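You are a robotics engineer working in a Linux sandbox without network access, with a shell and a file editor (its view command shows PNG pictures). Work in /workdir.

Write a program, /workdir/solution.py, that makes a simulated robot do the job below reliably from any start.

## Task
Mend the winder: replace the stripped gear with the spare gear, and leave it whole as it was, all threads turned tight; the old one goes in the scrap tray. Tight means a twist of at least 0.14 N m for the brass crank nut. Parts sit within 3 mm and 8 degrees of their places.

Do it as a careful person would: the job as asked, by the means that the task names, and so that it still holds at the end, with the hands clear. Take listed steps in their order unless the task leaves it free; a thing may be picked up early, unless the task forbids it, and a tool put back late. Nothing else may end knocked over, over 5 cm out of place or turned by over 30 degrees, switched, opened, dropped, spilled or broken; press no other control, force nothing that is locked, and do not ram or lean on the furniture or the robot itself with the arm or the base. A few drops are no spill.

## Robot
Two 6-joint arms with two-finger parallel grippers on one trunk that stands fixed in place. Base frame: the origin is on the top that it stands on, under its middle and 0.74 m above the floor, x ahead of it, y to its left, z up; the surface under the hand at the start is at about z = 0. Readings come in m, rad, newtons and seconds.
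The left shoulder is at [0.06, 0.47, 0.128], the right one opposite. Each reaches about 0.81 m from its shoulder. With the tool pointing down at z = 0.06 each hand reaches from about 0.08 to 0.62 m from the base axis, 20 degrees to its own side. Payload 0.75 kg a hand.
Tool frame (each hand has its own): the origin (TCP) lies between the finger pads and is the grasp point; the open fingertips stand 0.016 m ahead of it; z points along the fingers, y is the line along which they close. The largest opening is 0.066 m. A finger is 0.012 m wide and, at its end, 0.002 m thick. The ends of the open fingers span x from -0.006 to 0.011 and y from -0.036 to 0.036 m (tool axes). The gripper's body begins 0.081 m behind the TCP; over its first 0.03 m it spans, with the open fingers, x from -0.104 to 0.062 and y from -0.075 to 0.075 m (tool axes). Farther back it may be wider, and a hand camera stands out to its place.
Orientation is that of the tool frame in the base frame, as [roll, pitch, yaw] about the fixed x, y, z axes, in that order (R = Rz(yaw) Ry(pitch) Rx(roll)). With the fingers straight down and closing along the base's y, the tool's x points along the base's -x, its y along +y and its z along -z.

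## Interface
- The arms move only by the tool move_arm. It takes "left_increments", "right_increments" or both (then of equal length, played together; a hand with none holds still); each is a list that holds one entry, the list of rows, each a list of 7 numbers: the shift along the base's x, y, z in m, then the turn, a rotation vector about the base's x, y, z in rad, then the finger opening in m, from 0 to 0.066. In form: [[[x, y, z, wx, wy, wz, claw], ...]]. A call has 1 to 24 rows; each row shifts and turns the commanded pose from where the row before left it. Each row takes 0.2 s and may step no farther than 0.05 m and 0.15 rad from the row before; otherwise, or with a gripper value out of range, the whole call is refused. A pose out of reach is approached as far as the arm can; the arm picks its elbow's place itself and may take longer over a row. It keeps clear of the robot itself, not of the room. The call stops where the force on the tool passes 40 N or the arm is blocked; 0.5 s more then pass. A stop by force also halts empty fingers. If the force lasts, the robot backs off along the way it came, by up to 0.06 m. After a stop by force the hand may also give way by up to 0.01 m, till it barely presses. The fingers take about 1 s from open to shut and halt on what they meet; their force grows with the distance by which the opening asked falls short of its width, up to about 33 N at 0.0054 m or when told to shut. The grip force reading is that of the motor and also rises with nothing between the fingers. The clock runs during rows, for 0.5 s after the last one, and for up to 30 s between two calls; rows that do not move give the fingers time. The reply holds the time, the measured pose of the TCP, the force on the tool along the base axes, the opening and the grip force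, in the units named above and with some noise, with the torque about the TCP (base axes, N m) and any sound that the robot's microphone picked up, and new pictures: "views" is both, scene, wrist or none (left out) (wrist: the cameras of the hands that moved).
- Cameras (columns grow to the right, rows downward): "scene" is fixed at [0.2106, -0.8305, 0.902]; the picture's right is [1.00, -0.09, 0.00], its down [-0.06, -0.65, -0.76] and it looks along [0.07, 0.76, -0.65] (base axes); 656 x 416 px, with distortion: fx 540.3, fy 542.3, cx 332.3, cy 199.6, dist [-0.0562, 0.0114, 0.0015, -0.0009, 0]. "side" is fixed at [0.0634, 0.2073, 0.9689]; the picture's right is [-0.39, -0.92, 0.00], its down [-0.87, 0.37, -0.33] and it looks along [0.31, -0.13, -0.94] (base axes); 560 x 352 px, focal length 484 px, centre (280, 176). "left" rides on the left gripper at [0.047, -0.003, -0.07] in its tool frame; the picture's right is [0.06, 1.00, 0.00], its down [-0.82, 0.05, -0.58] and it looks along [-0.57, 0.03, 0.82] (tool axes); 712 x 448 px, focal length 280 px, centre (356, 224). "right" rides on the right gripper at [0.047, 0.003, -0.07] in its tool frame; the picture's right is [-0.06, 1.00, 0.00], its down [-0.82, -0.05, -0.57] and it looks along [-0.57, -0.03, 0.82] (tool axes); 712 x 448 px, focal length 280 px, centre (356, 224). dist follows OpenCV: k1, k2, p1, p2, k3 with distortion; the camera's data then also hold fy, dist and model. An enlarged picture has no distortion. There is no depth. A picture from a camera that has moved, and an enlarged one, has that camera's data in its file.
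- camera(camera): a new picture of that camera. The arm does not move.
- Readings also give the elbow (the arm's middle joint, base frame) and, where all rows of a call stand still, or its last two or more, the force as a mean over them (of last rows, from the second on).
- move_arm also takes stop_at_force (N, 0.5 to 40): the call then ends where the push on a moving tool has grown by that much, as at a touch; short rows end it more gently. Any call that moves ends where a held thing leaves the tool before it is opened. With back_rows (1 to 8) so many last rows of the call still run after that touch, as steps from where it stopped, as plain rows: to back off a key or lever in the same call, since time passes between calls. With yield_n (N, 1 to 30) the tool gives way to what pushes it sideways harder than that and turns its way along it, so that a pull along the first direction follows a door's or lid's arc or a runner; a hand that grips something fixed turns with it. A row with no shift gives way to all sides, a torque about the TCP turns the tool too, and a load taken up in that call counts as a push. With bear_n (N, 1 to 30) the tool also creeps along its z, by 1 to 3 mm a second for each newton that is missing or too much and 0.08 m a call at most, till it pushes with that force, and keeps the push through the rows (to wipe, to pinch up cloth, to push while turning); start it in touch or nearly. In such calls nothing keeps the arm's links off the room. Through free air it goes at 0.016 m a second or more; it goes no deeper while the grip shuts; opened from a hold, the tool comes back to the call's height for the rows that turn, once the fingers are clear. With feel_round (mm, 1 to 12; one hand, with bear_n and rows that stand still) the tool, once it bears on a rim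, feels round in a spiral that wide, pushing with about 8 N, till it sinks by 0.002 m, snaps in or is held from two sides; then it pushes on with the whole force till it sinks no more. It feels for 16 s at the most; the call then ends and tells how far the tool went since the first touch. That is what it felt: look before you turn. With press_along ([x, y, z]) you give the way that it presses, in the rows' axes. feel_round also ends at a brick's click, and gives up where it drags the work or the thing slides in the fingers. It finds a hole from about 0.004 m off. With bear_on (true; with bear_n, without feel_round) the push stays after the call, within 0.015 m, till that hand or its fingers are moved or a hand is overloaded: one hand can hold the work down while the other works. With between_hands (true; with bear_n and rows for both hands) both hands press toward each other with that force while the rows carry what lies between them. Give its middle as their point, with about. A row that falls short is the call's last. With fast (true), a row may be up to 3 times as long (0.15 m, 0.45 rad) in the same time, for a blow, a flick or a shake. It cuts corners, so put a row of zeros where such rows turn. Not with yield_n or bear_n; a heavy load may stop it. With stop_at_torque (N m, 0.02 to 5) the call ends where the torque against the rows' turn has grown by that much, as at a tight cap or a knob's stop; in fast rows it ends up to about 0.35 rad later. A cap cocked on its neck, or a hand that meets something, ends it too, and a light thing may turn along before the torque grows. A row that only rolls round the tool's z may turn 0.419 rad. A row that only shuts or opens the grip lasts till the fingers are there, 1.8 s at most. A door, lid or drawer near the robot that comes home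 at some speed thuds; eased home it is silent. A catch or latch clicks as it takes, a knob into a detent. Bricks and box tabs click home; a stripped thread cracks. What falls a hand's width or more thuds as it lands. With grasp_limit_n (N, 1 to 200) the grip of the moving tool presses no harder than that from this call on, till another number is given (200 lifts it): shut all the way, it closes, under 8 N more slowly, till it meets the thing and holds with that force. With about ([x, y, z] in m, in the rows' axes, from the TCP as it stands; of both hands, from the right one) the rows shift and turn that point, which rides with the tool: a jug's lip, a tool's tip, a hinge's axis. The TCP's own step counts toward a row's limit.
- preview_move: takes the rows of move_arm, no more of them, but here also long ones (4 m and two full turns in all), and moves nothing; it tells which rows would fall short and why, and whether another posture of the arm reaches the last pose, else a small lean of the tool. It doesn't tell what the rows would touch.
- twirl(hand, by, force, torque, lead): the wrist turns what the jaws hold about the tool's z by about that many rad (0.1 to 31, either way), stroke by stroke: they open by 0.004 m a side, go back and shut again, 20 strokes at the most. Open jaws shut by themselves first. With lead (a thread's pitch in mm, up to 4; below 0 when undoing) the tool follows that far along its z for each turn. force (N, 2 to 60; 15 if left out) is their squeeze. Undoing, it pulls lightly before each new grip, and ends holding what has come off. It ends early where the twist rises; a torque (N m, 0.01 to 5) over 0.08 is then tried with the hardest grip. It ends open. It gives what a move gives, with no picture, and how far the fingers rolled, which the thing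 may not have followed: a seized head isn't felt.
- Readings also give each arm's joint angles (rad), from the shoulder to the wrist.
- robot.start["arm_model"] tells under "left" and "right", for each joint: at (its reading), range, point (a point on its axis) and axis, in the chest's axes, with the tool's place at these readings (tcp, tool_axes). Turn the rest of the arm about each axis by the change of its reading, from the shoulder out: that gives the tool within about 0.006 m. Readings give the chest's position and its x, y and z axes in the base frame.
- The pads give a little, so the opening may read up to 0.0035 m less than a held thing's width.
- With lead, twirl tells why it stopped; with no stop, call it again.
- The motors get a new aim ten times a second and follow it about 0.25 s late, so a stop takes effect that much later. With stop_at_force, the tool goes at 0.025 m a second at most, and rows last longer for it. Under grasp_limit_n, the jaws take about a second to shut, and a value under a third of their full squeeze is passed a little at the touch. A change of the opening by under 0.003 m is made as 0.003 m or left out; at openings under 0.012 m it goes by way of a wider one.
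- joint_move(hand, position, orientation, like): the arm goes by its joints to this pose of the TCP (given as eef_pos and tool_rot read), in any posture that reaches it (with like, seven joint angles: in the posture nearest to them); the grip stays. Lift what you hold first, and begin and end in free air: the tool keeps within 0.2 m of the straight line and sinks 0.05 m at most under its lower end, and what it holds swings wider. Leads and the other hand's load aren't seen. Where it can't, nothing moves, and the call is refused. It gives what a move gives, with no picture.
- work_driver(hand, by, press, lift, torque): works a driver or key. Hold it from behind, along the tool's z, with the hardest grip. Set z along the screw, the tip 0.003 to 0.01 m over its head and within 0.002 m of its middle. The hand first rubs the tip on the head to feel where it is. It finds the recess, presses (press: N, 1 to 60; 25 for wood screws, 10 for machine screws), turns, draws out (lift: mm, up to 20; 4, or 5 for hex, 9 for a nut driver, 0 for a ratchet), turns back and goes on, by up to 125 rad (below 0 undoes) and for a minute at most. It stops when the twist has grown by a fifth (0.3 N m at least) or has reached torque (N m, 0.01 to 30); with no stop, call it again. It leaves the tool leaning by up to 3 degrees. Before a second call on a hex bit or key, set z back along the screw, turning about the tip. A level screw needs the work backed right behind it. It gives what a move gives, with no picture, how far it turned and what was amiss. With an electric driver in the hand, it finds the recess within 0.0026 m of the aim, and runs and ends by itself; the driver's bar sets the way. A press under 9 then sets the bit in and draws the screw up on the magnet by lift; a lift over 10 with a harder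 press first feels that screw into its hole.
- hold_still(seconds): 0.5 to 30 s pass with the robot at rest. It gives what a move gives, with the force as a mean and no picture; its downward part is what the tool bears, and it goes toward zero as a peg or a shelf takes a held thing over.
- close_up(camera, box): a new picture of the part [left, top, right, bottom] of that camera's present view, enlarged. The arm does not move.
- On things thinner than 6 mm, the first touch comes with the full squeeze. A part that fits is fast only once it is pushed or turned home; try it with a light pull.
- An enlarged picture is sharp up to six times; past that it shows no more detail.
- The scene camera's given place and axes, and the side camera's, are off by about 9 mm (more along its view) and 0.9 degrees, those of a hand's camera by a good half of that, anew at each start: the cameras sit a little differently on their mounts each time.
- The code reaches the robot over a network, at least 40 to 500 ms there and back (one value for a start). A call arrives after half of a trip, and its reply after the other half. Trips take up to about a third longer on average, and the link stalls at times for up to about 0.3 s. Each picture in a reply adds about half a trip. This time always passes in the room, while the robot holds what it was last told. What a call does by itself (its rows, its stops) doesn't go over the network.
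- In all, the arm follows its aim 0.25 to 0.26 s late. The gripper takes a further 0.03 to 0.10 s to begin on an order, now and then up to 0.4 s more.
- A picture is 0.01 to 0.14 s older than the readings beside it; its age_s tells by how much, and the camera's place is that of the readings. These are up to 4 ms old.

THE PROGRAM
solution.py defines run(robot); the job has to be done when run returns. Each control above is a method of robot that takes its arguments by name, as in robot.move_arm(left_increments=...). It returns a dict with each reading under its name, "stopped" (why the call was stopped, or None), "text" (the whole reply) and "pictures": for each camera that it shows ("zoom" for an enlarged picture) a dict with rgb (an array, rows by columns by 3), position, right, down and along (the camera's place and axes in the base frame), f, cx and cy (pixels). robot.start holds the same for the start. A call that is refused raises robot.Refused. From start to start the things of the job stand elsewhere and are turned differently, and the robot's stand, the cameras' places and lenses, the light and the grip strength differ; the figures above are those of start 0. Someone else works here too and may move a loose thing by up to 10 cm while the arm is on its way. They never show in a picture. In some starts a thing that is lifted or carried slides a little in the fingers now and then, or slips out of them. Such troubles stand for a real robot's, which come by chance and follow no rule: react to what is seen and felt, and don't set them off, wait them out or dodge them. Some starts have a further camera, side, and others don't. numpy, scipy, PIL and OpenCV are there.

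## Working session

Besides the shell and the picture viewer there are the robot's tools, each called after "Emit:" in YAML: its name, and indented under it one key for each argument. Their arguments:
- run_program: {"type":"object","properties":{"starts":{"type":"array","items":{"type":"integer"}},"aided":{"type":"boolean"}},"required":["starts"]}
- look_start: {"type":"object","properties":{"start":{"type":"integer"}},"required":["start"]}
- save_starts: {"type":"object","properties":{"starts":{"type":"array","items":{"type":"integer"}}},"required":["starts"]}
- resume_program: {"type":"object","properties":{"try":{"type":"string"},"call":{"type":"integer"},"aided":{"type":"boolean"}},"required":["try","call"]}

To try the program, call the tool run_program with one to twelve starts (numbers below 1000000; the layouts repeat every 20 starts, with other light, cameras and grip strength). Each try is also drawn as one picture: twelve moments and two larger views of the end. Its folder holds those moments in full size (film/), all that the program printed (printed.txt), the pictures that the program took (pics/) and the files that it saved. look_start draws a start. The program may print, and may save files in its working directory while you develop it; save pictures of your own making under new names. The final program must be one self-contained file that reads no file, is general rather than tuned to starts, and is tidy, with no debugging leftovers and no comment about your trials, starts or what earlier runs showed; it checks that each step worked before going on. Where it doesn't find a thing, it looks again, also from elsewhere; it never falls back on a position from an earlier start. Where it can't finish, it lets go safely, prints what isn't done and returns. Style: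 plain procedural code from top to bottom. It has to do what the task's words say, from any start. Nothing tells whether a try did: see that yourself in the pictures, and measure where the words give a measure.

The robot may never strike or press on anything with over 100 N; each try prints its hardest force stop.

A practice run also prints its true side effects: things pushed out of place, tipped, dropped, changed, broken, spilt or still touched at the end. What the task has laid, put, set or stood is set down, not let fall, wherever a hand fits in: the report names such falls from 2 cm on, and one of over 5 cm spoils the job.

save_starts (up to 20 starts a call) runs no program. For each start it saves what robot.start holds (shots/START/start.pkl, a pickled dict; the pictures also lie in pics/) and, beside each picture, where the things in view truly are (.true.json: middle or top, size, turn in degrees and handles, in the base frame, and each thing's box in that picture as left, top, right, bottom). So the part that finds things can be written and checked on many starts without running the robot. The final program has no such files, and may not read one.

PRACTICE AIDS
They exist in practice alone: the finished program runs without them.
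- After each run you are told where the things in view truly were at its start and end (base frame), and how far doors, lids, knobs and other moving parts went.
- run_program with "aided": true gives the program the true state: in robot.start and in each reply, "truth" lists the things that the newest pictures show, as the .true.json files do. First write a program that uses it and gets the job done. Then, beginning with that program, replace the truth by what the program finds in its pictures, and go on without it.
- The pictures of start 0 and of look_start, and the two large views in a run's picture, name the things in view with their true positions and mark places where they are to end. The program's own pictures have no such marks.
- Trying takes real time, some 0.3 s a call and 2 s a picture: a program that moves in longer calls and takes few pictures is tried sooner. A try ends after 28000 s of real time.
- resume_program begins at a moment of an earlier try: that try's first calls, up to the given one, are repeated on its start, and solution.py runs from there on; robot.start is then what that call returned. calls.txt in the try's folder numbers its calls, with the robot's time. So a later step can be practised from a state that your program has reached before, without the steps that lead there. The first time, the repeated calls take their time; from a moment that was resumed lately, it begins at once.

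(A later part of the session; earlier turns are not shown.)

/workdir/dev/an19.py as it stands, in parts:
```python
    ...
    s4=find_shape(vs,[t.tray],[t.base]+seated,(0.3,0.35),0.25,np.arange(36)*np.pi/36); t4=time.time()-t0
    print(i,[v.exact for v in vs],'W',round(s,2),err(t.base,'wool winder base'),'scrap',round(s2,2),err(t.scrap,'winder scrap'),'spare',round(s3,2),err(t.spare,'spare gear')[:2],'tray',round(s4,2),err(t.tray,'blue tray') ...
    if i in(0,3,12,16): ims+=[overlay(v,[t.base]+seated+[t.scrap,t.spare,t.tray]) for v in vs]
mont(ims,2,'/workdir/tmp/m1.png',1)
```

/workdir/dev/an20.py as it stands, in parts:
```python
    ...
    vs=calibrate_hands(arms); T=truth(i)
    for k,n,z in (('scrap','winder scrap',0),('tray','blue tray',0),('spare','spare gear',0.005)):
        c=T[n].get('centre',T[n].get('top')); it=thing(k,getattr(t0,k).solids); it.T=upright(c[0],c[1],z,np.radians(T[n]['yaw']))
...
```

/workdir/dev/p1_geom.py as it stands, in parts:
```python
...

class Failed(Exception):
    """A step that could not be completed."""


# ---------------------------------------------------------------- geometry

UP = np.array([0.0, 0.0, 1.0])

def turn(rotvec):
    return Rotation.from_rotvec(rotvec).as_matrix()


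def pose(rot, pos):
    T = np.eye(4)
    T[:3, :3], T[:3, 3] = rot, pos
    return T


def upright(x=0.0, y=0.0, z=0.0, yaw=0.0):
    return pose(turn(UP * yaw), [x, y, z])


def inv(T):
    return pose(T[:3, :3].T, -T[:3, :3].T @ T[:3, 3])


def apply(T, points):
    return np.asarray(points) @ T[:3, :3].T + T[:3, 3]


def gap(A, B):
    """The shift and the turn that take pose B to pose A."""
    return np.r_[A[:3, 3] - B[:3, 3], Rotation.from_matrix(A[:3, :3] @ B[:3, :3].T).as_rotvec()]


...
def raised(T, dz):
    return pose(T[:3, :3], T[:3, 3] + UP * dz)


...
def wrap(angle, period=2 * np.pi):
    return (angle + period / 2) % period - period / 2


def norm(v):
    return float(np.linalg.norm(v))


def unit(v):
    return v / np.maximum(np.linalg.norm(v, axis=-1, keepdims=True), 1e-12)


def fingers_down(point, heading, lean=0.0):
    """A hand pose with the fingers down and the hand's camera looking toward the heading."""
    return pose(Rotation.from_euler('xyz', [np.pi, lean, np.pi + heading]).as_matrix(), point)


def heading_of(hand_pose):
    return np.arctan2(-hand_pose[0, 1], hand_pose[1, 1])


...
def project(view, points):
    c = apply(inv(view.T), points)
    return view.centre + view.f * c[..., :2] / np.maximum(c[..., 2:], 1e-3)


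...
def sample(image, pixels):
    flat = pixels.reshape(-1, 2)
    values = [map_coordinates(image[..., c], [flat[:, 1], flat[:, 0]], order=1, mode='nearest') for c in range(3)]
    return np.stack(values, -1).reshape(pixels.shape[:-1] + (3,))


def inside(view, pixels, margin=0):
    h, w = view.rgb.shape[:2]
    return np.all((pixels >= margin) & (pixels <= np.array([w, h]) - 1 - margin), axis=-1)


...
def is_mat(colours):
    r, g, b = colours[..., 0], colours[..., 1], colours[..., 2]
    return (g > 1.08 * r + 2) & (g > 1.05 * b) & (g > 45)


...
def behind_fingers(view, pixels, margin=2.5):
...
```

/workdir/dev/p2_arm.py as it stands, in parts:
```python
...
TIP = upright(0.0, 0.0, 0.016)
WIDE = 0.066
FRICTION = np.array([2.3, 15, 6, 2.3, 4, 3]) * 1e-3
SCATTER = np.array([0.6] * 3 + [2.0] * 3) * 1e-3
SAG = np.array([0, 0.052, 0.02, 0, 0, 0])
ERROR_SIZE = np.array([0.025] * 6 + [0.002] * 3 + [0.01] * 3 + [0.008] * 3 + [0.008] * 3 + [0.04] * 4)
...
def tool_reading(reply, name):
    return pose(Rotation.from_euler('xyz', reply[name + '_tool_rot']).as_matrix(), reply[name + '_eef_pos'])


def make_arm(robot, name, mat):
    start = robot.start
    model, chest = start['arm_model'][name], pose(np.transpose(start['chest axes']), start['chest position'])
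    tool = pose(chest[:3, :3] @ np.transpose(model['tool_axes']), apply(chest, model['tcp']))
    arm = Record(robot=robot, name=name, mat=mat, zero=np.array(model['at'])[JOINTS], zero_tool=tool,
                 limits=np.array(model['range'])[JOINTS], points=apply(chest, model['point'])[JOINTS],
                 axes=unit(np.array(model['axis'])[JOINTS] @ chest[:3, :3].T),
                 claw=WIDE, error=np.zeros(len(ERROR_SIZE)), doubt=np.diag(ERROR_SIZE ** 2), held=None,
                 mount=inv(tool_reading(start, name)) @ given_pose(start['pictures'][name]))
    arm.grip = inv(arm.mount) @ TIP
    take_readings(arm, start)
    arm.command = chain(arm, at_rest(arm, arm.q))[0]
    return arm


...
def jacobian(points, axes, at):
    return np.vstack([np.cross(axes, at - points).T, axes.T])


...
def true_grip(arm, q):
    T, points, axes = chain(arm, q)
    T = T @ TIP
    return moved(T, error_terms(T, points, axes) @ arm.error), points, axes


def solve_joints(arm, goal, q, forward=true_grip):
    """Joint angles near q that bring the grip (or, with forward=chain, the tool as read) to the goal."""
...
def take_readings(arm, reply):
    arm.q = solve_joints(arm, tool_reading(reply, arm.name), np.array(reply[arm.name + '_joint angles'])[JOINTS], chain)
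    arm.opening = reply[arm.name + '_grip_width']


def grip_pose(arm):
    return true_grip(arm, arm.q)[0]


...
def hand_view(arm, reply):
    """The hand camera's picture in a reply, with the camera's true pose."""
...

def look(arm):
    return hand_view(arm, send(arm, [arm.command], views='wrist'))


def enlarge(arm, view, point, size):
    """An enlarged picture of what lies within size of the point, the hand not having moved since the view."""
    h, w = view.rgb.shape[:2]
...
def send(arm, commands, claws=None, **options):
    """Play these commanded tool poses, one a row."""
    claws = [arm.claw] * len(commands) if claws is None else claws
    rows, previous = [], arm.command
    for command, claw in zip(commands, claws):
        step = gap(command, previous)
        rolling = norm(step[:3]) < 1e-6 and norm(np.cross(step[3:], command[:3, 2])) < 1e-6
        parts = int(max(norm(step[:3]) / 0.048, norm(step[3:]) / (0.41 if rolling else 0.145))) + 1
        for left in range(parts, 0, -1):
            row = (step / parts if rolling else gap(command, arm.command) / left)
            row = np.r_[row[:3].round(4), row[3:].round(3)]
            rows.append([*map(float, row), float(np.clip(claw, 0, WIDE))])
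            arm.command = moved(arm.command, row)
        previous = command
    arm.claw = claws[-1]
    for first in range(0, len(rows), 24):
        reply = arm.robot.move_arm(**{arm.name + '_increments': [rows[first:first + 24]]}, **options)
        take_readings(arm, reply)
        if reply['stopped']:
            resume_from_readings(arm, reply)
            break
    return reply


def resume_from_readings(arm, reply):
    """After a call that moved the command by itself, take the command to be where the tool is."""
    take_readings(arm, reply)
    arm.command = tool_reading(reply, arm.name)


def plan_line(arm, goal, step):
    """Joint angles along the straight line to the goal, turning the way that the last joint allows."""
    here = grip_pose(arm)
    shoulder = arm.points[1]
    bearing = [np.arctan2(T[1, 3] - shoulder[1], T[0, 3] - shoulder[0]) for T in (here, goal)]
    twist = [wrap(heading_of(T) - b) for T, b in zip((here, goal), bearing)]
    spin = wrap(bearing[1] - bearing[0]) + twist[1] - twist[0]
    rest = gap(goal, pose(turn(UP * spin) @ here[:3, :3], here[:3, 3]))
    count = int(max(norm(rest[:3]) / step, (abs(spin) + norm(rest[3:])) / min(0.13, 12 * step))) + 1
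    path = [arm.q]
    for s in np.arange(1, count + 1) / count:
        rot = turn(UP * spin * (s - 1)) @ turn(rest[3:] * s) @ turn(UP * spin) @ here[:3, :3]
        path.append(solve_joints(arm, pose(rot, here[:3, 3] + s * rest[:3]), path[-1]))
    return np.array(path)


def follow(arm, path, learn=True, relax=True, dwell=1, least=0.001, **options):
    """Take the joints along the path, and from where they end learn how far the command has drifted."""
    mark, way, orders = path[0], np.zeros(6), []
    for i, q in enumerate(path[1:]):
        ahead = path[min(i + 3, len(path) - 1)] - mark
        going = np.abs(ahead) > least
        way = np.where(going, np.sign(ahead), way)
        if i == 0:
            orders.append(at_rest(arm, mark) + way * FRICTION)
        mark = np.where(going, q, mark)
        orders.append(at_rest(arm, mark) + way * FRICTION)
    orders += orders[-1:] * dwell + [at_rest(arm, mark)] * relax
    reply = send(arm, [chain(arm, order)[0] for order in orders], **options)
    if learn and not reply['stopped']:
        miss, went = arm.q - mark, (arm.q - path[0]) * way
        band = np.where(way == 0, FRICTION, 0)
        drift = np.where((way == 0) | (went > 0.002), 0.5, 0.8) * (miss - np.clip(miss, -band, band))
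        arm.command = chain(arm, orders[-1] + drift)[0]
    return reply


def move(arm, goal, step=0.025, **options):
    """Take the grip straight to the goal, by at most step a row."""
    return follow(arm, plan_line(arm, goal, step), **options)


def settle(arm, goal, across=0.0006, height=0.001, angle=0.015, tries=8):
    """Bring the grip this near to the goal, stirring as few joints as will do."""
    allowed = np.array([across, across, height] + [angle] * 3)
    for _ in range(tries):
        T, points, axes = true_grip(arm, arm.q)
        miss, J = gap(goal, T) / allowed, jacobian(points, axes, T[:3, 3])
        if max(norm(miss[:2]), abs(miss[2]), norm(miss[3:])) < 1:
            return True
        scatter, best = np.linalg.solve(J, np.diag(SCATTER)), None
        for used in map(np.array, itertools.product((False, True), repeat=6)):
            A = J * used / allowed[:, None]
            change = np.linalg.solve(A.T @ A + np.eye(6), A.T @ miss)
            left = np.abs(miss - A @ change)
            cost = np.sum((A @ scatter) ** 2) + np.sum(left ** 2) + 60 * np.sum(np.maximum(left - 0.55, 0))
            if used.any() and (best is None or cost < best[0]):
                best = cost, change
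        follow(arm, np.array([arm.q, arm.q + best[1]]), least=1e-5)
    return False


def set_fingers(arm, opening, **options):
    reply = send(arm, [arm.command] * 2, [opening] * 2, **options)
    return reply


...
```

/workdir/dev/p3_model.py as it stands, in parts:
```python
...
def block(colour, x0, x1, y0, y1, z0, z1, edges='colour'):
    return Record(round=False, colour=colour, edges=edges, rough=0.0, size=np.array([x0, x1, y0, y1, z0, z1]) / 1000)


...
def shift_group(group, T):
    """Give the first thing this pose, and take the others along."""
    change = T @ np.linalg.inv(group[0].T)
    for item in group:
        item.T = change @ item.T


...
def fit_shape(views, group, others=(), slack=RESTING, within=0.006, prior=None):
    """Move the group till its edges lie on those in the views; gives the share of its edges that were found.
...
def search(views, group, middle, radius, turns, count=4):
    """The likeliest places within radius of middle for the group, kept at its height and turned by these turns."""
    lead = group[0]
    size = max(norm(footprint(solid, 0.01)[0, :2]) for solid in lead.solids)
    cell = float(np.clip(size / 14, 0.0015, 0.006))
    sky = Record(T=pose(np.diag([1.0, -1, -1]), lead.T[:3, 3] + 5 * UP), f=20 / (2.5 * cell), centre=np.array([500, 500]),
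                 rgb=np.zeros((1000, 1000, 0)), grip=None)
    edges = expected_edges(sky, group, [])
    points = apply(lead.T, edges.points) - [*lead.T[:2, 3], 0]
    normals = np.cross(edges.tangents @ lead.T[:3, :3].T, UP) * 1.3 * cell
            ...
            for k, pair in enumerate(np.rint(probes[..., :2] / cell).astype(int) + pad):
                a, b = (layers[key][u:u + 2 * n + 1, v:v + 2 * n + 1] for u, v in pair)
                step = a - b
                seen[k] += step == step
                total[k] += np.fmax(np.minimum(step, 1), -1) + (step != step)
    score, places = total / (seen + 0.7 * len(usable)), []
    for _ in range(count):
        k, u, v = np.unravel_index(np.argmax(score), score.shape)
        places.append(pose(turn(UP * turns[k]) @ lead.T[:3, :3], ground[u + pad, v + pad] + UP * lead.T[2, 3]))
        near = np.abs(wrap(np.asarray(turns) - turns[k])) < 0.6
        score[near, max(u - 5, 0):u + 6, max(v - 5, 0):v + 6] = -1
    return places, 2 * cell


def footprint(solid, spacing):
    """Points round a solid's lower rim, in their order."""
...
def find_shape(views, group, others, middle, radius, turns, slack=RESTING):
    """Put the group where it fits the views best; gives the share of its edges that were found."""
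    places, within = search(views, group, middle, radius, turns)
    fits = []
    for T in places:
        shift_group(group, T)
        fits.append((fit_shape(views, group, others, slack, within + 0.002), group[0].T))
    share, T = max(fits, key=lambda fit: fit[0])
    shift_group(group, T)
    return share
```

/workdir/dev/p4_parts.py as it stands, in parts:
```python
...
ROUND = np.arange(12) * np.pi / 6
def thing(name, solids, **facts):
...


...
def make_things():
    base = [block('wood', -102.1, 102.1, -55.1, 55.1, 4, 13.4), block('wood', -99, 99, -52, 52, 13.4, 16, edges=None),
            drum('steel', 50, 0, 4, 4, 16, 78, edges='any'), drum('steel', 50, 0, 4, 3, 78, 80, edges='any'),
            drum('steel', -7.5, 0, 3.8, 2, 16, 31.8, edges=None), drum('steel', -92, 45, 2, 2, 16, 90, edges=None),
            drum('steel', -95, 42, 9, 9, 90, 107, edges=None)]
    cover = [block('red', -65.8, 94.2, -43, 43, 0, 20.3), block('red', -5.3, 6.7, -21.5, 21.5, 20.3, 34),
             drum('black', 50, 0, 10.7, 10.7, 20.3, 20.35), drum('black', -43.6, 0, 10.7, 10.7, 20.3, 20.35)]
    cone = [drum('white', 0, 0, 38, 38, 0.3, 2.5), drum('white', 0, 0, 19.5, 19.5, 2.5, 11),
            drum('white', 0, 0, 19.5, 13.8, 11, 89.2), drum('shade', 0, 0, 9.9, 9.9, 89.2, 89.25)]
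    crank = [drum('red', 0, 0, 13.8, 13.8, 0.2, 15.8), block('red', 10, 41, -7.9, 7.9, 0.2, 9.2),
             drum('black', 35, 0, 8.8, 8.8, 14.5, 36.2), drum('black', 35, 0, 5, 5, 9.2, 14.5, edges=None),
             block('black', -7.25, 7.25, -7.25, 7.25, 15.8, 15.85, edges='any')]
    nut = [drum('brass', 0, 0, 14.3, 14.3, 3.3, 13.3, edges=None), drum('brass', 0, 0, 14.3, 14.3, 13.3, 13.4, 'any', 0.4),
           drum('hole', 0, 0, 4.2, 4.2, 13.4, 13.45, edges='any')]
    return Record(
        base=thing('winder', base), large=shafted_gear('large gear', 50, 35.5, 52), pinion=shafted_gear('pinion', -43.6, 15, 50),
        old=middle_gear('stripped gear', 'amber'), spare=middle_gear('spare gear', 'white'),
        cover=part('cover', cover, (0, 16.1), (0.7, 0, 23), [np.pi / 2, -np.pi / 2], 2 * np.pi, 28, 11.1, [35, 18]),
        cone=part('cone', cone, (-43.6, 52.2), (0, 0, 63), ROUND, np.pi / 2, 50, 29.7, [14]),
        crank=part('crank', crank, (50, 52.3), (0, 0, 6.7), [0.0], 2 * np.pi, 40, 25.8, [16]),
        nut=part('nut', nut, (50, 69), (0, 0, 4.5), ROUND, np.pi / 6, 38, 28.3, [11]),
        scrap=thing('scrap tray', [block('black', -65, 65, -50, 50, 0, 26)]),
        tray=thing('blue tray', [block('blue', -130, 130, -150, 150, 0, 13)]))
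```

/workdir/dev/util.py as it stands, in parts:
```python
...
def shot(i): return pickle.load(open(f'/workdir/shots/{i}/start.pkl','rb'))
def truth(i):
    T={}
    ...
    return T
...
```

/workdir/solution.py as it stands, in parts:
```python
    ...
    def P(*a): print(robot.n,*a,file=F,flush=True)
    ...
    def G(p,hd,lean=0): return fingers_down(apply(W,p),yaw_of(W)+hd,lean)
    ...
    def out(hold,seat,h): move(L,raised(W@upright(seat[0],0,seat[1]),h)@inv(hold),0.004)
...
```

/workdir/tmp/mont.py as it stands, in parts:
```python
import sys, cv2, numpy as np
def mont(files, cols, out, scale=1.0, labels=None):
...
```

```bash
cd /workdir/dev; python3 - <<'E'
s=open('p2_arm.py').read()
old=s[s.index("def plan_line("):s.index("def follow(")]
new='''def span(arm, T):
    """How far the wrist lies from the shoulder in this grip pose, or in each of these."""
    return np.linalg.norm(T[..., :3, 3] - WRIST * T[..., :3, 2] - arm.points[1], axis=-1)


def bearing(arm, T):
    return np.arctan2(T[..., 1, 3] - arm.points[1][1], T[..., 0, 3] - arm.points[1][0])


def twist(arm, T):
    """The last joint's turn in this grip pose."""
    return wrap(heading_of(T) - bearing(arm, T))


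def within_reach(arm, T):
    """The pose, leaning outward if the arm would be too short for it."""
    axis = np.cross(T[:3, 3] - arm.points[1], UP)
    for lean in np.arange(0, 0.7, 0.004):
        leaning = pose(turn(unit(axis) * lean) @ T[:3, :3], T[:3, 3])
        if span(arm, leaning) < LONGEST:
            return leaning
    raise Failed(f'the {arm.name} arm cannot reach {T[:3, 3].round(2)}')


def line_of_poses(arm, start, goal, step):
    """Poses along the straight line to the goal, turning the way that the last joint allows."""
    spin = wrap(bearing(arm, goal) - bearing(arm, start)) + twist(arm, goal) - twist(arm, start)
    rest = gap(goal, pose(turn(UP * spin) @ start[:3, :3], start[:3, 3]))
    count = int(max(norm(rest[:3]) / step, (abs(spin) + norm(rest[3:])) / min(0.13, 12 * step))) + 1
    return np.array([pose(turn(UP * spin * (s - 1)) @ turn(rest[3:] * s) @ turn(UP * spin) @ start[:3, :3],
                          start[:3, 3] + s * rest[:3]) for s in np.arange(1, count + 1) / count])


'''
s=s.replace(old,new)
s=s.replace('''    return follow(arm, plan_line(arm, goal, step), **options)''','''    path = [arm.q]
    for T in line_of_poses(arm, grip_pose(arm), goal, step):
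        path.append(solve_joints(arm, within_reach(arm, T), path[-1]))
    return follow(arm, np.array(path), **options)''')
s=s.replace("WIDE = 0.066\n","WIDE = 0.066\nWRIST = 0.216\nLONGEST = 0.592\n")
s=s.replace('''    allowed = np.array([across, across, height] + [angle] * 3)
''','''    goal, allowed = within_reach(arm, goal), np.array([across, across, height] + [angle] * 3)
''')
s=s.replace('''def set_fingers(arm, opening, **options):
    reply = send(arm, [arm.command] * 2, [opening] * 2, **options)
    return reply
''','''def swing(arm, q, dz):
    """The joint angles after the shoulder alone has raised the grip by dz."""
    T, points, axes = true_grip(arm, q)
    return q + np.eye(6)[1] * dz / jacobian(points, axes, T[:3, 3])[2, 1]


def over(arm, goal, height):
    """The pose from which the shoulder alone lowers the grip by height to the goal."""
    return true_grip(arm, swing(arm, solve_joints(arm, within_reach(arm, goal), arm.q), height))[0]


def dip(arm, depth):
    """Lower the grip by the shoulder alone, which presses gently and straight; gives how far it went."""
    before = grip_pose(arm)[2, 3]
    follow(arm, np.linspace(arm.q, swing(arm, arm.q, -depth), 4), learn=False, least=1e-5)
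    return before - grip_pose(arm)[2, 3]


def set_fingers(arm, opening, **options):
    return send(arm, [arm.command] * 2, [opening] * 2, **options)
''')
s=s.replace('''        if reply['stopped']:
            resume_from_readings(arm, reply)
            break
    return reply


def resume_from_readings(arm, reply):
    """After a call that moved the command by itself, take the command to be where the tool is."""
    take_readings(arm, reply)
    arm.command = tool_reading(reply, arm.name)
''','''        if reply['stopped']:
            arm.command = tool_reading(reply, arm.name)
            raise Mishap(f'the {arm.name} arm was stopped: {reply["stopped"]}')
        if arm.held is not None and arm.opening < arm.held.width - 0.005:
            raise Mishap(f'the {arm.held.name} has left the fingers')
    return reply
''')
s=s.replace("if learn and not reply['stopped']:","if learn:")
s=s.replace('''def look(arm):
    return hand_view(arm, send(arm, [arm.command], views='wrist'))
''','''def look(arm):
    view = hand_view(arm, send(arm, [arm.command], views='wrist'))
    if arm.held is not None:
        arm.held.T = view.T @ arm.grip @ arm.hold
    return view
''')
s=s.replace("held=None,\n","held=None, hold=None,\n")
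open('p2_arm.py','w').write(s)
s=open('p1_geom.py').read()
s=s.replace('''class Failed(Exception):
    """A step that could not be completed."""
''','''class Failed(Exception):
    """A step that cannot be completed."""


class Mishap(Exception):
    """A step that went wrong and can be tried again."""
''')
s=s.replace("np.arctan2(-hand_pose[0, 1], hand_pose[1, 1])","np.arctan2(-hand_pose[..., 0, 1], hand_pose[..., 1, 1])")
s=s.replace('''def apply(T, points):
    return np.asarray(points) @ T[:3, :3].T + T[:3, 3]
''','''def apply(T, points):
    return np.asarray(points) @ T[:3, :3].T + T[:3, 3]


def apply_each(poses, points):
    return np.einsum('nab,mb->nma', poses[:, :3, :3], points) + poses[:, None, :3, 3]
''')
open('p1_geom.py','w').write(s)
s=open('p3_model.py').read()
s=s.replace("places.append(pose(turn(UP * turns[k]) @ lead.T[:3, :3], ground[u + pad, v + pad] + UP * lead.T[2, 3]))","T = pose(turn(UP * turns[k]) @ lead.T[:3, :3], ground[u + pad, v + pad] + UP * lead.T[2, 3])\n        places.append((float(score[k, u, v]), T))")
s=s.replace('''    """The likeliest places within radius of middle for the group, kept at its height and turned by these turns."""''','''    """The likeliest poses, with their scores, within radius of middle, the group being turned by these turns."""''')
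s=s.replace('''    for T in places:
        shift_group(group, T)
        fits.append((fit_shape(views, group, others, slack, within + 0.002), group[0].T))
    share, T = max(fits, key=lambda fit: fit[0])
''','''    for score, T in places:
        shift_group(group, T)
        share = fit_shape(views, group, others, slack, within + 0.002)
        fits.append((share * score, share, group[0].T))
    _, share, T = max(fits, key=lambda fit: fit[0])
''')
open('p3_model.py','w').write(s)
s=open('p4_parts.py').read()
s=s.replace("[block('black', -65, 65, -50, 50, 0, 26)]","[block('black', -65, 65, -50, 50, 22, 26), block('black', -62, 62, -47, 47, 0, 22)]")
s=s.replace("block('blue', -130, 130, -150, 150, 0, 13)","block('blue', -130, 130, -150, 150, 9.6, 12.2)")
s=s.replace("(0, 0, 6.7), [0.0], 2 * np.pi","(0, 0, 6.7), [0.0, np.pi], 2 * np.pi")
open('p4_parts.py','w').write(s)
E
cat > p5_room.py <<'E'
from p4_parts import *
#---8<---

# ---------------------------------------------------------------- room on the bench
# The bench is a map of cells. What is not bare mat, the blue tray's floor or a known thing counts as an
# obstacle: a low one where it is small, and one that rises steeply where it is large.

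CELL = 0.005
BENCH = np.stack(np.meshgrid(np.arange(-0.1, 0.75, CELL), np.arange(-0.8, 0.8, CELL), [0.0], indexing='ij'), -1)[:, :, 0]
TRAY_FLOOR = 0.005
LEVEL = 0.01


def cells_of(points):
    cells = np.rint((points[..., :2] - BENCH[0, 0, :2]) / CELL).astype(int)
    return np.clip(cells, 0, np.array(BENCH.shape[:2]) - 1)


def shadow(points):
    """The cells under the hull of these points."""
    hull = cv2.convexHull(np.ascontiguousarray(cells_of(points)[:, ::-1], np.int32))
    return cv2.fillConvexPoly(np.zeros(BENCH.shape[:2], np.uint8), hull, 1) > 0


def rims(solid, spacing=0.012):
    low = footprint(solid, spacing)
    return np.vstack([low, low + UP * (solid.size[5] - solid.size[4])])


def distance_from(mask):
    return cv2.distanceTransform((~mask).astype(np.uint8), cv2.DIST_L2, 5) * CELL


def heights_of(things):
    heights = np.zeros(BENCH.shape[:2])
    for item in things:
        for solid in item.solids:
            points = apply(item.T, rims(solid))
            heights = np.maximum(heights, shadow(points) * points[:, 2].max())
    return heights


def map_bench(shop, views):
    clear = np.zeros(BENCH.shape[:2], bool)
    for view in views:
        pixels = project(view, BENCH)
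        clear |= inside(view, pixels) & ~behind_fingers(view, pixels) & is_mat(sample(view.soft, pixels))
    clear = distance_from(distance_from(~clear) > CELL) < 1.5 * CELL
    clear |= distance_from(heights_of(standing(shop)) > 0) < 2.5 * CELL
    clear = distance_from(distance_from(clear) > CELL) > CELL
    tray = heights_of([shop.tray]) > 0 if shop.tray.place else np.zeros_like(clear)
    large = distance_from(distance_from(clear | tray) > 0.075) < 0.075
    shop.obstacles = np.where(clear, 0, np.minimum(0.028 + 2 * distance_from(~large), 0.27))
    shop.obstacles[tray] = np.where(distance_from(~tray) > 0.02, 0, 0.013)[tray]
    shop.ground = tray * TRAY_FLOOR


def ground_under(shop, points):
    return shop.ground[tuple(np.moveaxis(cells_of(points), -1, 0))]


def standing(shop, but=()):
    """The winder and those parts that are known to stand somewhere."""
    return [item for item in shop.items if item.place in ('winder', 'bench') and all(item is not b for b in but)]


def room_around(shop, but=()):
    """For each level and cell, how far off the nearest obstacle is."""
    heights, room = np.maximum(shop.obstacles, heights_of(standing(shop, but))), []
    for z in np.arange(0, 0.4, LEVEL):
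        beside = np.minimum(distance_from(heights > z + 0.002), 1.0)
        room.append(np.minimum(beside, room[-1] + LEVEL) if room else beside)
    return np.array(room, np.float32)


def clearance(room, poses, points):
    """How far each point lies from an obstacle, in each pose."""
    world = apply_each(poses, points)
    cells = cells_of(world)
    return room[np.clip(world[..., 2] / LEVEL + 0.25, 0, len(room) - 1).astype(int), cells[..., 0], cells[..., 1]]


def hand_points(opening):
    """Points on the fingers, the camera and the underside of the gripper's body, in the grip frame."""
    points = [[x, side * y, -h] for h in (0, 0.02, 0.04, 0.06, 0.08) for x in (-0.002 - 0.36 * h, 0.008 + 0.2 * h)
              for y in {opening / 2, opening / 2 + 0.45 * h} for side in (-1, 1)]
    points += [[x, y, -0.078] for x in (0.035, 0.06) for y in (-0.02, 0, 0.02)]
    points += [[x, y, -0.097] for x in np.linspace(-0.104, 0.062, 8) for y in np.linspace(-0.075, 0.075, 7)]
    return np.array(points)


def part_points(item):
    return np.vstack([rims(solid) for solid in item.solids] + [np.zeros((1, 3))])


def awkwardness(arm, room, poses, opening, sweep=0.0):
    """How badly each grip pose suits the arm, for nearness to obstacles and to the ends of its reach."""
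    crowding = np.exp(-clearance(room, poses, hand_points(opening)) / 0.012)
    radius = np.linalg.norm(poses[:, :2, 3] - arm.points[1][:2], axis=1)
    turned = np.abs(twist(arm, poses)) + sweep
    return (3 * crowding.max(1) + 0.3 * crowding.sum(1) + 0.05 * turned + 20 * np.maximum(turned - 2.7, 0)
            + 50 * np.maximum(span(arm, poses) - 0.565, 0) + 30 * np.maximum(0.22 - radius, 0))


def easiest(arm, room, poses, opening, sweep=0.0):
    return int(np.argmin(awkwardness(arm, room, np.array(poses), opening, sweep)))


def reaches(arm, point):
    return span(arm, fingers_down(point, 0.0)) < LONGEST - 0.008


def free_spot(shop, arm, taker=None):
    """A pose in which to set the held part down: out of the way, or within the taker's reach."""
    item, room, other = arm.held, room_around(shop), other_arm(shop, arm)
    points = BENCH[::3, ::3].reshape(-1, 3)
    points = points + UP * ground_under(shop, points)[:, None]
    points = points[np.linalg.norm(points - arm.points[1], axis=1) < 0.6]
    points = points[room[0][tuple(cells_of(points).T)] > 0.02]
    poses = np.repeat([upright(*point) for point in points], len(ROUND), axis=0).reshape(-1, 4, 4)
    if not len(poses):
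        raise Failed(f'there is no room to set the {item.name} down')
    poses[:, :3, :3] = np.tile(turn(np.outer(ROUND, UP)), (len(points), 1, 1))
    grips = poses @ inv(arm.hold)
    margin = clearance(room, poses, part_points(item) * [1, 1, 0]).min(1)
    cost = awkwardness(arm, room, grips, item.opening) + 20 * (margin < 0.012) + 2 * np.exp(-margin / 0.02)
    if taker:
        cost += 60 * np.maximum(span(taker, grips) - 0.555, 0) + 2 * span(taker, grips) + span(arm, grips)
    else:
        cost += 6 * np.maximum(span(arm, grips) - 0.46, 0) + 6 * np.maximum(0.64 - span(other, grips), 0)
        cost += np.linalg.norm(poses[:, :2, 3] - shop.base.T[:2, 3], axis=1)
    best = int(np.argmin(cost))
    if margin[best] < 0.008:
        raise Failed(f'there is no room to set the {item.name} down')
    return poses[best]


def other_arm(shop, arm):
    return shop.arms[shop.arms[0] is arm]


def travel(shop, arm, goal, **options):
    """Up, across and down to the goal, no higher than it takes to clear what is on the bench."""
    here, room, points = grip_pose(arm), room_around(shop), hand_points(arm.claw if arm.held is None else arm.opening)
    if arm.held is not None:
        points = np.vstack([points, apply(arm.hold, part_points(arm.held))])
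    line = line_of_poses(arm, here, goal, 0.01)
    for height in np.arange(max(here[2, 3], goal[2, 3]), 0.4, 0.01):
        line[:, 2, 3] = height
        if clearance(room, line, points).min() > 0.017:
            break
    if height > here[2, 3] + 0.004:
        move(arm, raised(here, height - here[2, 3]), 0.02, dwell=0, relax=False, learn=False)
    if height > goal[2, 3] + 0.004:
        move(arm, line[-1], 0.035)
    return move(arm, goal, 0.035 if height <= goal[2, 3] + 0.004 else 0.02, **options)
E
cat > an21.py <<'E'
from p5_room import *
import p5_room
from util import *; import time
class Rb: pass
def rect(t,grow=0):
    c=t.get('centre',t.get('top')); sx,sy=t['size'][:2]
    return shadow(apply(upright(c[0],c[1],0,np.radians(t['yaw'])),[[u*(sx/2+grow),v*(sy/2+grow),0] for u in(-1,1) for v in(-1,1)]))
ims=[]
for i in range(20):
    rb=Rb(); rb.start=shot(i); arms=[make_arm(rb,n,None) for n in('left','right')]; T=truth(i); shop=make_things(); shop.arms=arms
    B=i in(7,10,15,19); arm=arms[B]; dy=-0.2*B
    def at(n,z=0): c=T[n].get('centre',T[n].get('top')); return upright(c[0],c[1],z,np.radians(T[n]['yaw']))
    shop.base.T=at('wool winder base'); shop.base.place='winder'; shop.tray.T=at('blue tray'); shop.tray.place='bench'
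    shop.items=[shop.base,shop.large,shop.pinion,shop.old,shop.cover,shop.cone,shop.crank,shop.nut]
    for p in shop.items[1:]: p.T=shop.base.T@p.seat; p.place='winder'
    X,Y=BENCH[...,0],BENCH[...,1]
    bare=(X>0.09)&(X<0.7)&(Y>-0.55+dy)&(Y<0.65+dy)&~((X>0.51)&(abs(Y-0.16-dy)<0.21))&~((X>0.19)&(X<0.61)&(Y<-0.3+dy))
    for y in(.47,-.47): bare&=np.hypot(X-.06,Y-y)>0.1
    sp=dict(T['spare gear'],size=[.13,.11]); bare&=~rect(sp,0.005)&~rect(T['winder scrap'],0.012)&~rect(T['blue tray'])&~rect(T['wool winder base'],0.005)
    p5_room.project=lambda v,P:np.zeros(P.shape[:-1]+(2,)); p5_room.inside=lambda v,p:bare; p5_room.behind_fingers=lambda v,p:~bare; p5_room.is_mat=lambda c:bare; p5_room.sample=lambda a,b:0
    map_bench(shop,[Record(soft=0)]); out=[]; t0=time.time(); G=[]
    for p in (shop.nut,shop.crank,shop.cone,shop.cover,shop.old):
        room=room_around(shop,[p]); hs=[0,np.pi] if p is shop.nut else p.headings
        gs=[p.T@fingers_down(p.grasp,h) for h in hs]; k=easiest(arm,room,gs,p.opening,0.85*(p is shop.nut)); c0=clearance(room,gs[k][None],hand_points(p.opening)).min()
        arm.held=p; arm.hold=inv(gs[k])@p.T; p.place='hand'
        p.T=free_spot(shop,arm,arms[1] if p is shop.old and not B else None); g=p.T@inv(arm.hold); room=room_around(shop)
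        out.append(f'{p.name[:5]} h{np.degrees(hs[k]):.0f} c{c0*1e3:.0f}>{clearance(room,g[None],hand_points(p.opening)).min()*1e3:.0f}/{clearance(room,p.T[None],part_points(p)*[1,1,0]).min()*1e3:.0f} s{span(arm,gs[k]):.2f}>{span(arm,g):.2f}'); p.place='bench'; G.append(g)
    print(i,' | '.join(out),f'{span(arms[1],g):.2f} {time.time()-t0:.1f}s')
    h=np.maximum(shop.obstacles,heights_of(standing(shop))); im=cv2.applyColorMap(np.uint8(np.sqrt(h/0.3)*255),cv2.COLORMAP_VIRIDIS)
    for g in G:
        a,b=cells_of(apply(g,[[0,0,0],[-0.04,0,0]])); cv2.line(im,tuple(a[::-1]),tuple(b[::-1]),(0,0,255))
    ims.append(im[::-1,::-1][10:150,30:290])
mont(ims,4,'/workdir/tmp/m1.png',1.6,list(range(20)))
E
python3 an21.py
```

```text
0 nut h0 c10>60/68 s0.54>0.35 | crank h0 c10>90/95 s0.54>0.28 | cone h330 c60>91/29 s0.47>0.32 | cover h90 c10>93/55 s0.49>0.54 | strip h0 c10>80/77 s0.47>0.46 0.54 1.3s
1 nut h0 c11>90/95 s0.45>0.26 | crank h0 c10>61/50 s0.45>0.33 | cone h120 c65>60/41 s0.41>0.47 | cover h-90 c14>95/55 s0.41>0.53 | strip h0 c10>62/53 s0.40>0.56 0.55 1.2s
2 nut h0 c15>69/95 s0.53>0.38 | crank h0 c10>95/100 s0.53>0.28 | cone h120 c60>60/42 s0.48>0.31 | cover h90 c10>93/55 s0.49>0.54 | strip h0 c10>65/62 s0.48>0.44 0.55 1.2s
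3 nut h0 c14>89/94 s0.52>0.28 | crank h0 c11>45/58 s0.51>0.26 | cone h330 c58>51/40 s0.45>0.46 | cover h90 c10>55/30 s0.46>0.41 | strip h0 c10>40/42 s0.45>0.55 0.43 1.2s
4 nut h0 c14>80/75 s0.55>0.37 | crank h180 c11>81/90 s0.55>0.31 | cone h120 c62>91/25 s0.51>0.37 | cover h90 c14>90/45 s0.51>0.53 | strip h0 c10>65/58 s0.51>0.44 0.55 1.2s
5 nut h0 c15>60/102 s0.47>0.46 | crank h0 c10>84/90 s0.47>0.26 | cone h330 c59>105/47 s0.42>0.51 | cover h90 c10>95/50 s0.42>0.53 | strip h0 c10>30/25 s0.41>0.56 0.53 1.2s
6 nut h0 c14>72/101 s0.53>0.34 | crank h0 c11>91/98 s0.52>0.28 | cone h120 c62>90/47 s0.53>0.42 | cover h90 c10>85/40 s0.51>0.54 | strip h330 c10>40/45 s0.50>0.50 0.49 1.2s
7 nut h180 c14>51/71 s0.41>0.44 | crank h180 c11>42/35 s0.40>0.25 | cone h150 c64>72/21 s0.50>0.41 | cover h-90 c10>75/40 s0.44>0.53 | strip h180 c10>41/60 s0.44>0.53 0.53 1.0s
8 nut h0 c15>95/99 s0.44>0.29 | crank h180 c14>60/53 s0.43>0.37 | cone h120 c65>64/49 s0.40>0.48 | cover h90 c10>93/50 s0.39>0.54 | strip h0 c10>35/26 s0.38>0.57 0.56 1.3s
9 nut h0 c15>70/89 s0.53>0.35 | crank h0 c10>87/94 s0.53>0.27 | cone h330 c61>109/42 s0.47>0.46 | cover h90 c10>99/55 s0.48>0.53 | strip h0 c10>30/39 s0.47>0.49 0.48 1.2s
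10 nut h180 c11>60/77 s0.43>0.46 | crank h180 c14>50/65 s0.42>0.27 | cone h180 c56>60/43 s0.53>0.56 | cover h90 c11>73/36 s0.46>0.55 | strip h180 c10>38/29 s0.47>0.40 0.40 1.0s
11 nut h0 c15>60/85 s0.54>0.35 | crank h180 c15>90/96 s0.54>0.30 | cone h120 c61>88/27 s0.49>0.32 | cover h90 c10>90/45 s0.50>0.53 | strip h0 c10>65/68 s0.49>0.46 0.53 1.3s
12 nut h0 c14>89/94 s0.51>0.27 | crank h0 c10>45/69 s0.51>0.35 | cone h120 c64>91/36 s0.46>0.37 | cover h90 c10>93/58 s0.47>0.54 | strip h0 c10>50/65 s0.46>0.47 0.52 1.3s
13 nut h0 c15>67/100 s0.48>0.46 | crank h0 c11>95/100 s0.48>0.28 | cone h330 c60>94/38 s0.41>0.51 | cover h-90 c14>88/53 s0.42>0.54 | strip h0 c10>30/30 s0.41>0.57 0.56 1.2s
14 nut h0 c15>92/99 s0.46>0.26 | crank h180 c15>45/70 s0.45>0.46 | cone h330 c62>100/43 s0.40>0.51 | cover h90 c10>99/55 s0.40>0.53 | strip h0 c10>43/31 s0.39>0.56 0.53 1.2s
15 nut h180 c14>45/60 s0.43>0.29 | crank h180 c11>30/40 s0.42>0.32 | cone h150 c65>55/25 s0.53>0.38 | cover h-90 c10>82/42 s0.46>0.55 | strip h180 c10>45/30 s0.47>0.37 0.37 1.0s
16 nut h180 c15>70/105 s0.51>0.33 | crank h180 c11>95/100 s0.51>0.29 | cone h120 c62>99/38 s0.51>0.36 | cover h90 c10>96/50 s0.49>0.53 | strip h180 c10>65/78 s0.49>0.46 0.53 1.3s
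17 nut h0 c15>56/82 s0.49>0.46 | crank h0 c10>87/95 s0.49>0.27 | cone h330 c61>73/42 s0.43>0.55 | cover h-90 c10>88/51 s0.44>0.54 | strip h0 c10>25/20 s0.43>0.49 0.48 1.2s
18 nut h0 c15>85/90 s0.52>0.28 | crank h0 c10>44/50 s0.52>0.27 | cone h330 c61>60/44 s0.46>0.46 | cover h90 c10>60/25 s0.47>0.37 | strip h0 c10>40/46 s0.46>0.52 0.46 1.2s
19 nut h180 c14>60/70 s0.50>0.40 | crank h180 c10>57/65 s0.50>0.51 | cone h120 c59>60/25 s0.55>0.38 | cover h90 c14>61/30 s0.51>0.48 | strip h0 c10>40/32 s0.51>0.40 0.40 1.0s
```

View /workdir/tmp/m1.png

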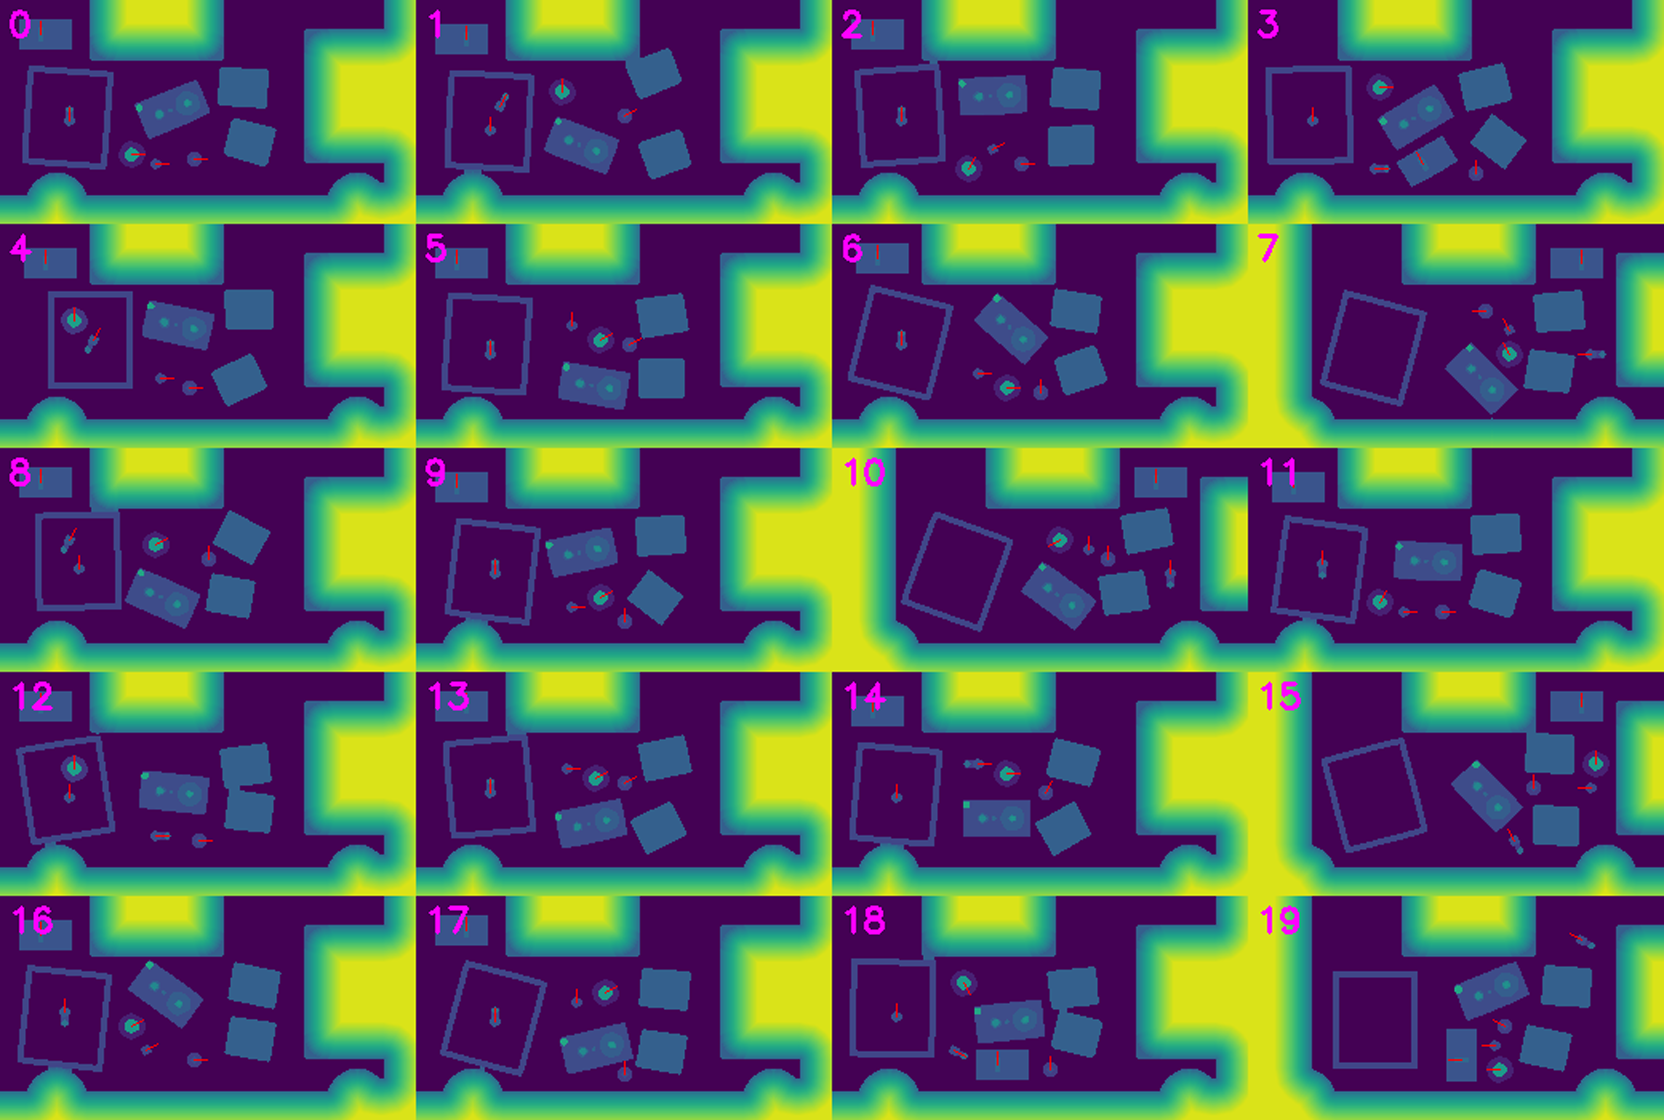

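```bash
cd /workdir/dev; python3 - <<'E'
s=open('p5_room.py').read()
old=s[s.index("def free_spot("):s.index("def other_arm(")]
new='''def free_spot(shop, arm, item, hold, taker=None):
    """A pose in which to set the part down: on the blue tray or out of the way, or within the taker's reach."""
    room = room_around(shop, [item], [spot for name, spot in shop.reserved.items() if name != item.name and not taker])
    points = BENCH[::3, ::3].reshape(-1, 3)
    points = points + UP * ground_under(shop, points)[:, None]
    points = points[(np.linalg.norm(points - arm.points[1], axis=1) < 0.6) & (room[0][tuple(cells_of(points).T)] > 0.02)]
    poses = np.tile([upright(yaw=yaw) for yaw in ROUND], (len(points), 1, 1))
    poses[:, :3, 3] = np.repeat(points, len(ROUND), axis=0)
    grips = poses @ inv(hold)
    margin = clearance(room, poses, part_points(item) * [1, 1, 0]).min(1)
    if not np.any(margin > 0.012):
        raise Failed(f'there is no room to set the {item.name} down')
    cost = awkwardness(arm, room, grips, item.opening) + 50 * (margin <= 0.012) + 2 * np.exp(-margin / 0.015)
    if taker:
        cost += 60 * np.maximum(span(taker, grips) - 0.555, 0) + 2 * span(taker, grips) + span(arm, grips)
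    else:
        cost += 8 * np.maximum(span(arm, grips) - 0.46, 0) - (poses[:, 2, 3] > 0)
        cost += 2 * np.linalg.norm(poses[:, :2, 3] - shop.base.T[:2, 3], axis=1)
    return poses[np.argmin(cost)]


def reserve(shop, arm, item, taker=None):
    spot = thing(item.name, item.solids)
    spot.T = free_spot(shop, arm, item, inv(fingers_down(item.grasp, item.headings[0])), taker)
    shop.reserved[item.name] = spot


'''
s=s.replace(old,new)
s=s.replace('''def room_around(shop, but=()):''','''def room_around(shop, but=(), also=()):''').replace("heights_of(standing(shop, but))), []","heights_of(standing(shop, but) + list(also))), []")
open('p5_room.py','w').write(s)
s=open('an21.py').read()
s=s.replace("out=[]; t0=time.time(); G=[]","out=[]; t0=time.time(); G=[]; shop.reserved={}\n    if not B: reserve(shop,arm,shop.spare,arms[1])\n    reserve(shop,arm,shop.cover); reserve(shop,arm,shop.cone)")
s=s.replace("free_spot(shop,arm,arms[1]","free_spot(shop,arm,p,arm.hold,arms[1]").replace("g=p.T@inv(arm.hold);","g=p.T@inv(arm.hold); shop.reserved.pop(p.name,0);")
s=s.replace("    print(i,","    if i in(1,7,10,15,17,19): print(i,")
open('an21.py','w').write(s)
E
python3 an21.py
```

```text
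1 nut h0 c11>45/32 s0.45>0.25 | crank h0 c10>25/30 s0.45>0.31 | cone h120 c65>60/41 s0.41>0.47 | cover h-90 c14>90/35 s0.41>0.27 | strip h0 c10>62/53 s0.40>0.56 0.55 1.8s
7 nut h180 c14>41/56 s0.41>0.56 | crank h180 c11>43/47 s0.40>0.50 | cone h150 c64>55/25 s0.50>0.28 | cover h-90 c10>61/35 s0.44>0.46 | strip h180 c10>32/20 s0.44>0.38 0.38 1.2s
10 nut h180 c11>30/57 s0.43>0.56 | crank h180 c14>54/54 s0.42>0.53 | cone h180 c56>85/41 s0.53>0.29 | cover h90 c11>85/29 s0.46>0.45 | strip h180 c10>32/25 s0.47>0.50 0.50 1.3s
15 nut h180 c14>40/35 s0.43>0.37 | crank h180 c11>30/40 s0.42>0.32 | cone h150 c65>70/35 s0.53>0.32 | cover h-90 c10>45/18 s0.46>0.46 | strip h180 c10>35/30 s0.47>0.46 0.46 1.3s
17 nut h0 c15>38/40 s0.49>0.36 | crank h0 c10>45/55 s0.49>0.46 | cone h330 c61>81/47 s0.43>0.45 | cover h-90 c10>104/40 s0.44>0.30 | strip h0 c10>35/25 s0.43>0.57 0.56 1.8s
19 nut h180 c14>45/48 s0.50>0.24 | crank h180 c10>55/59 s0.50>0.50 | cone h120 c59>70/15 s0.55>0.42 | cover h90 c14>75/44 s0.51>0.47 | strip h0 c10>29/25 s0.51>0.46 0.46 1.3s
```

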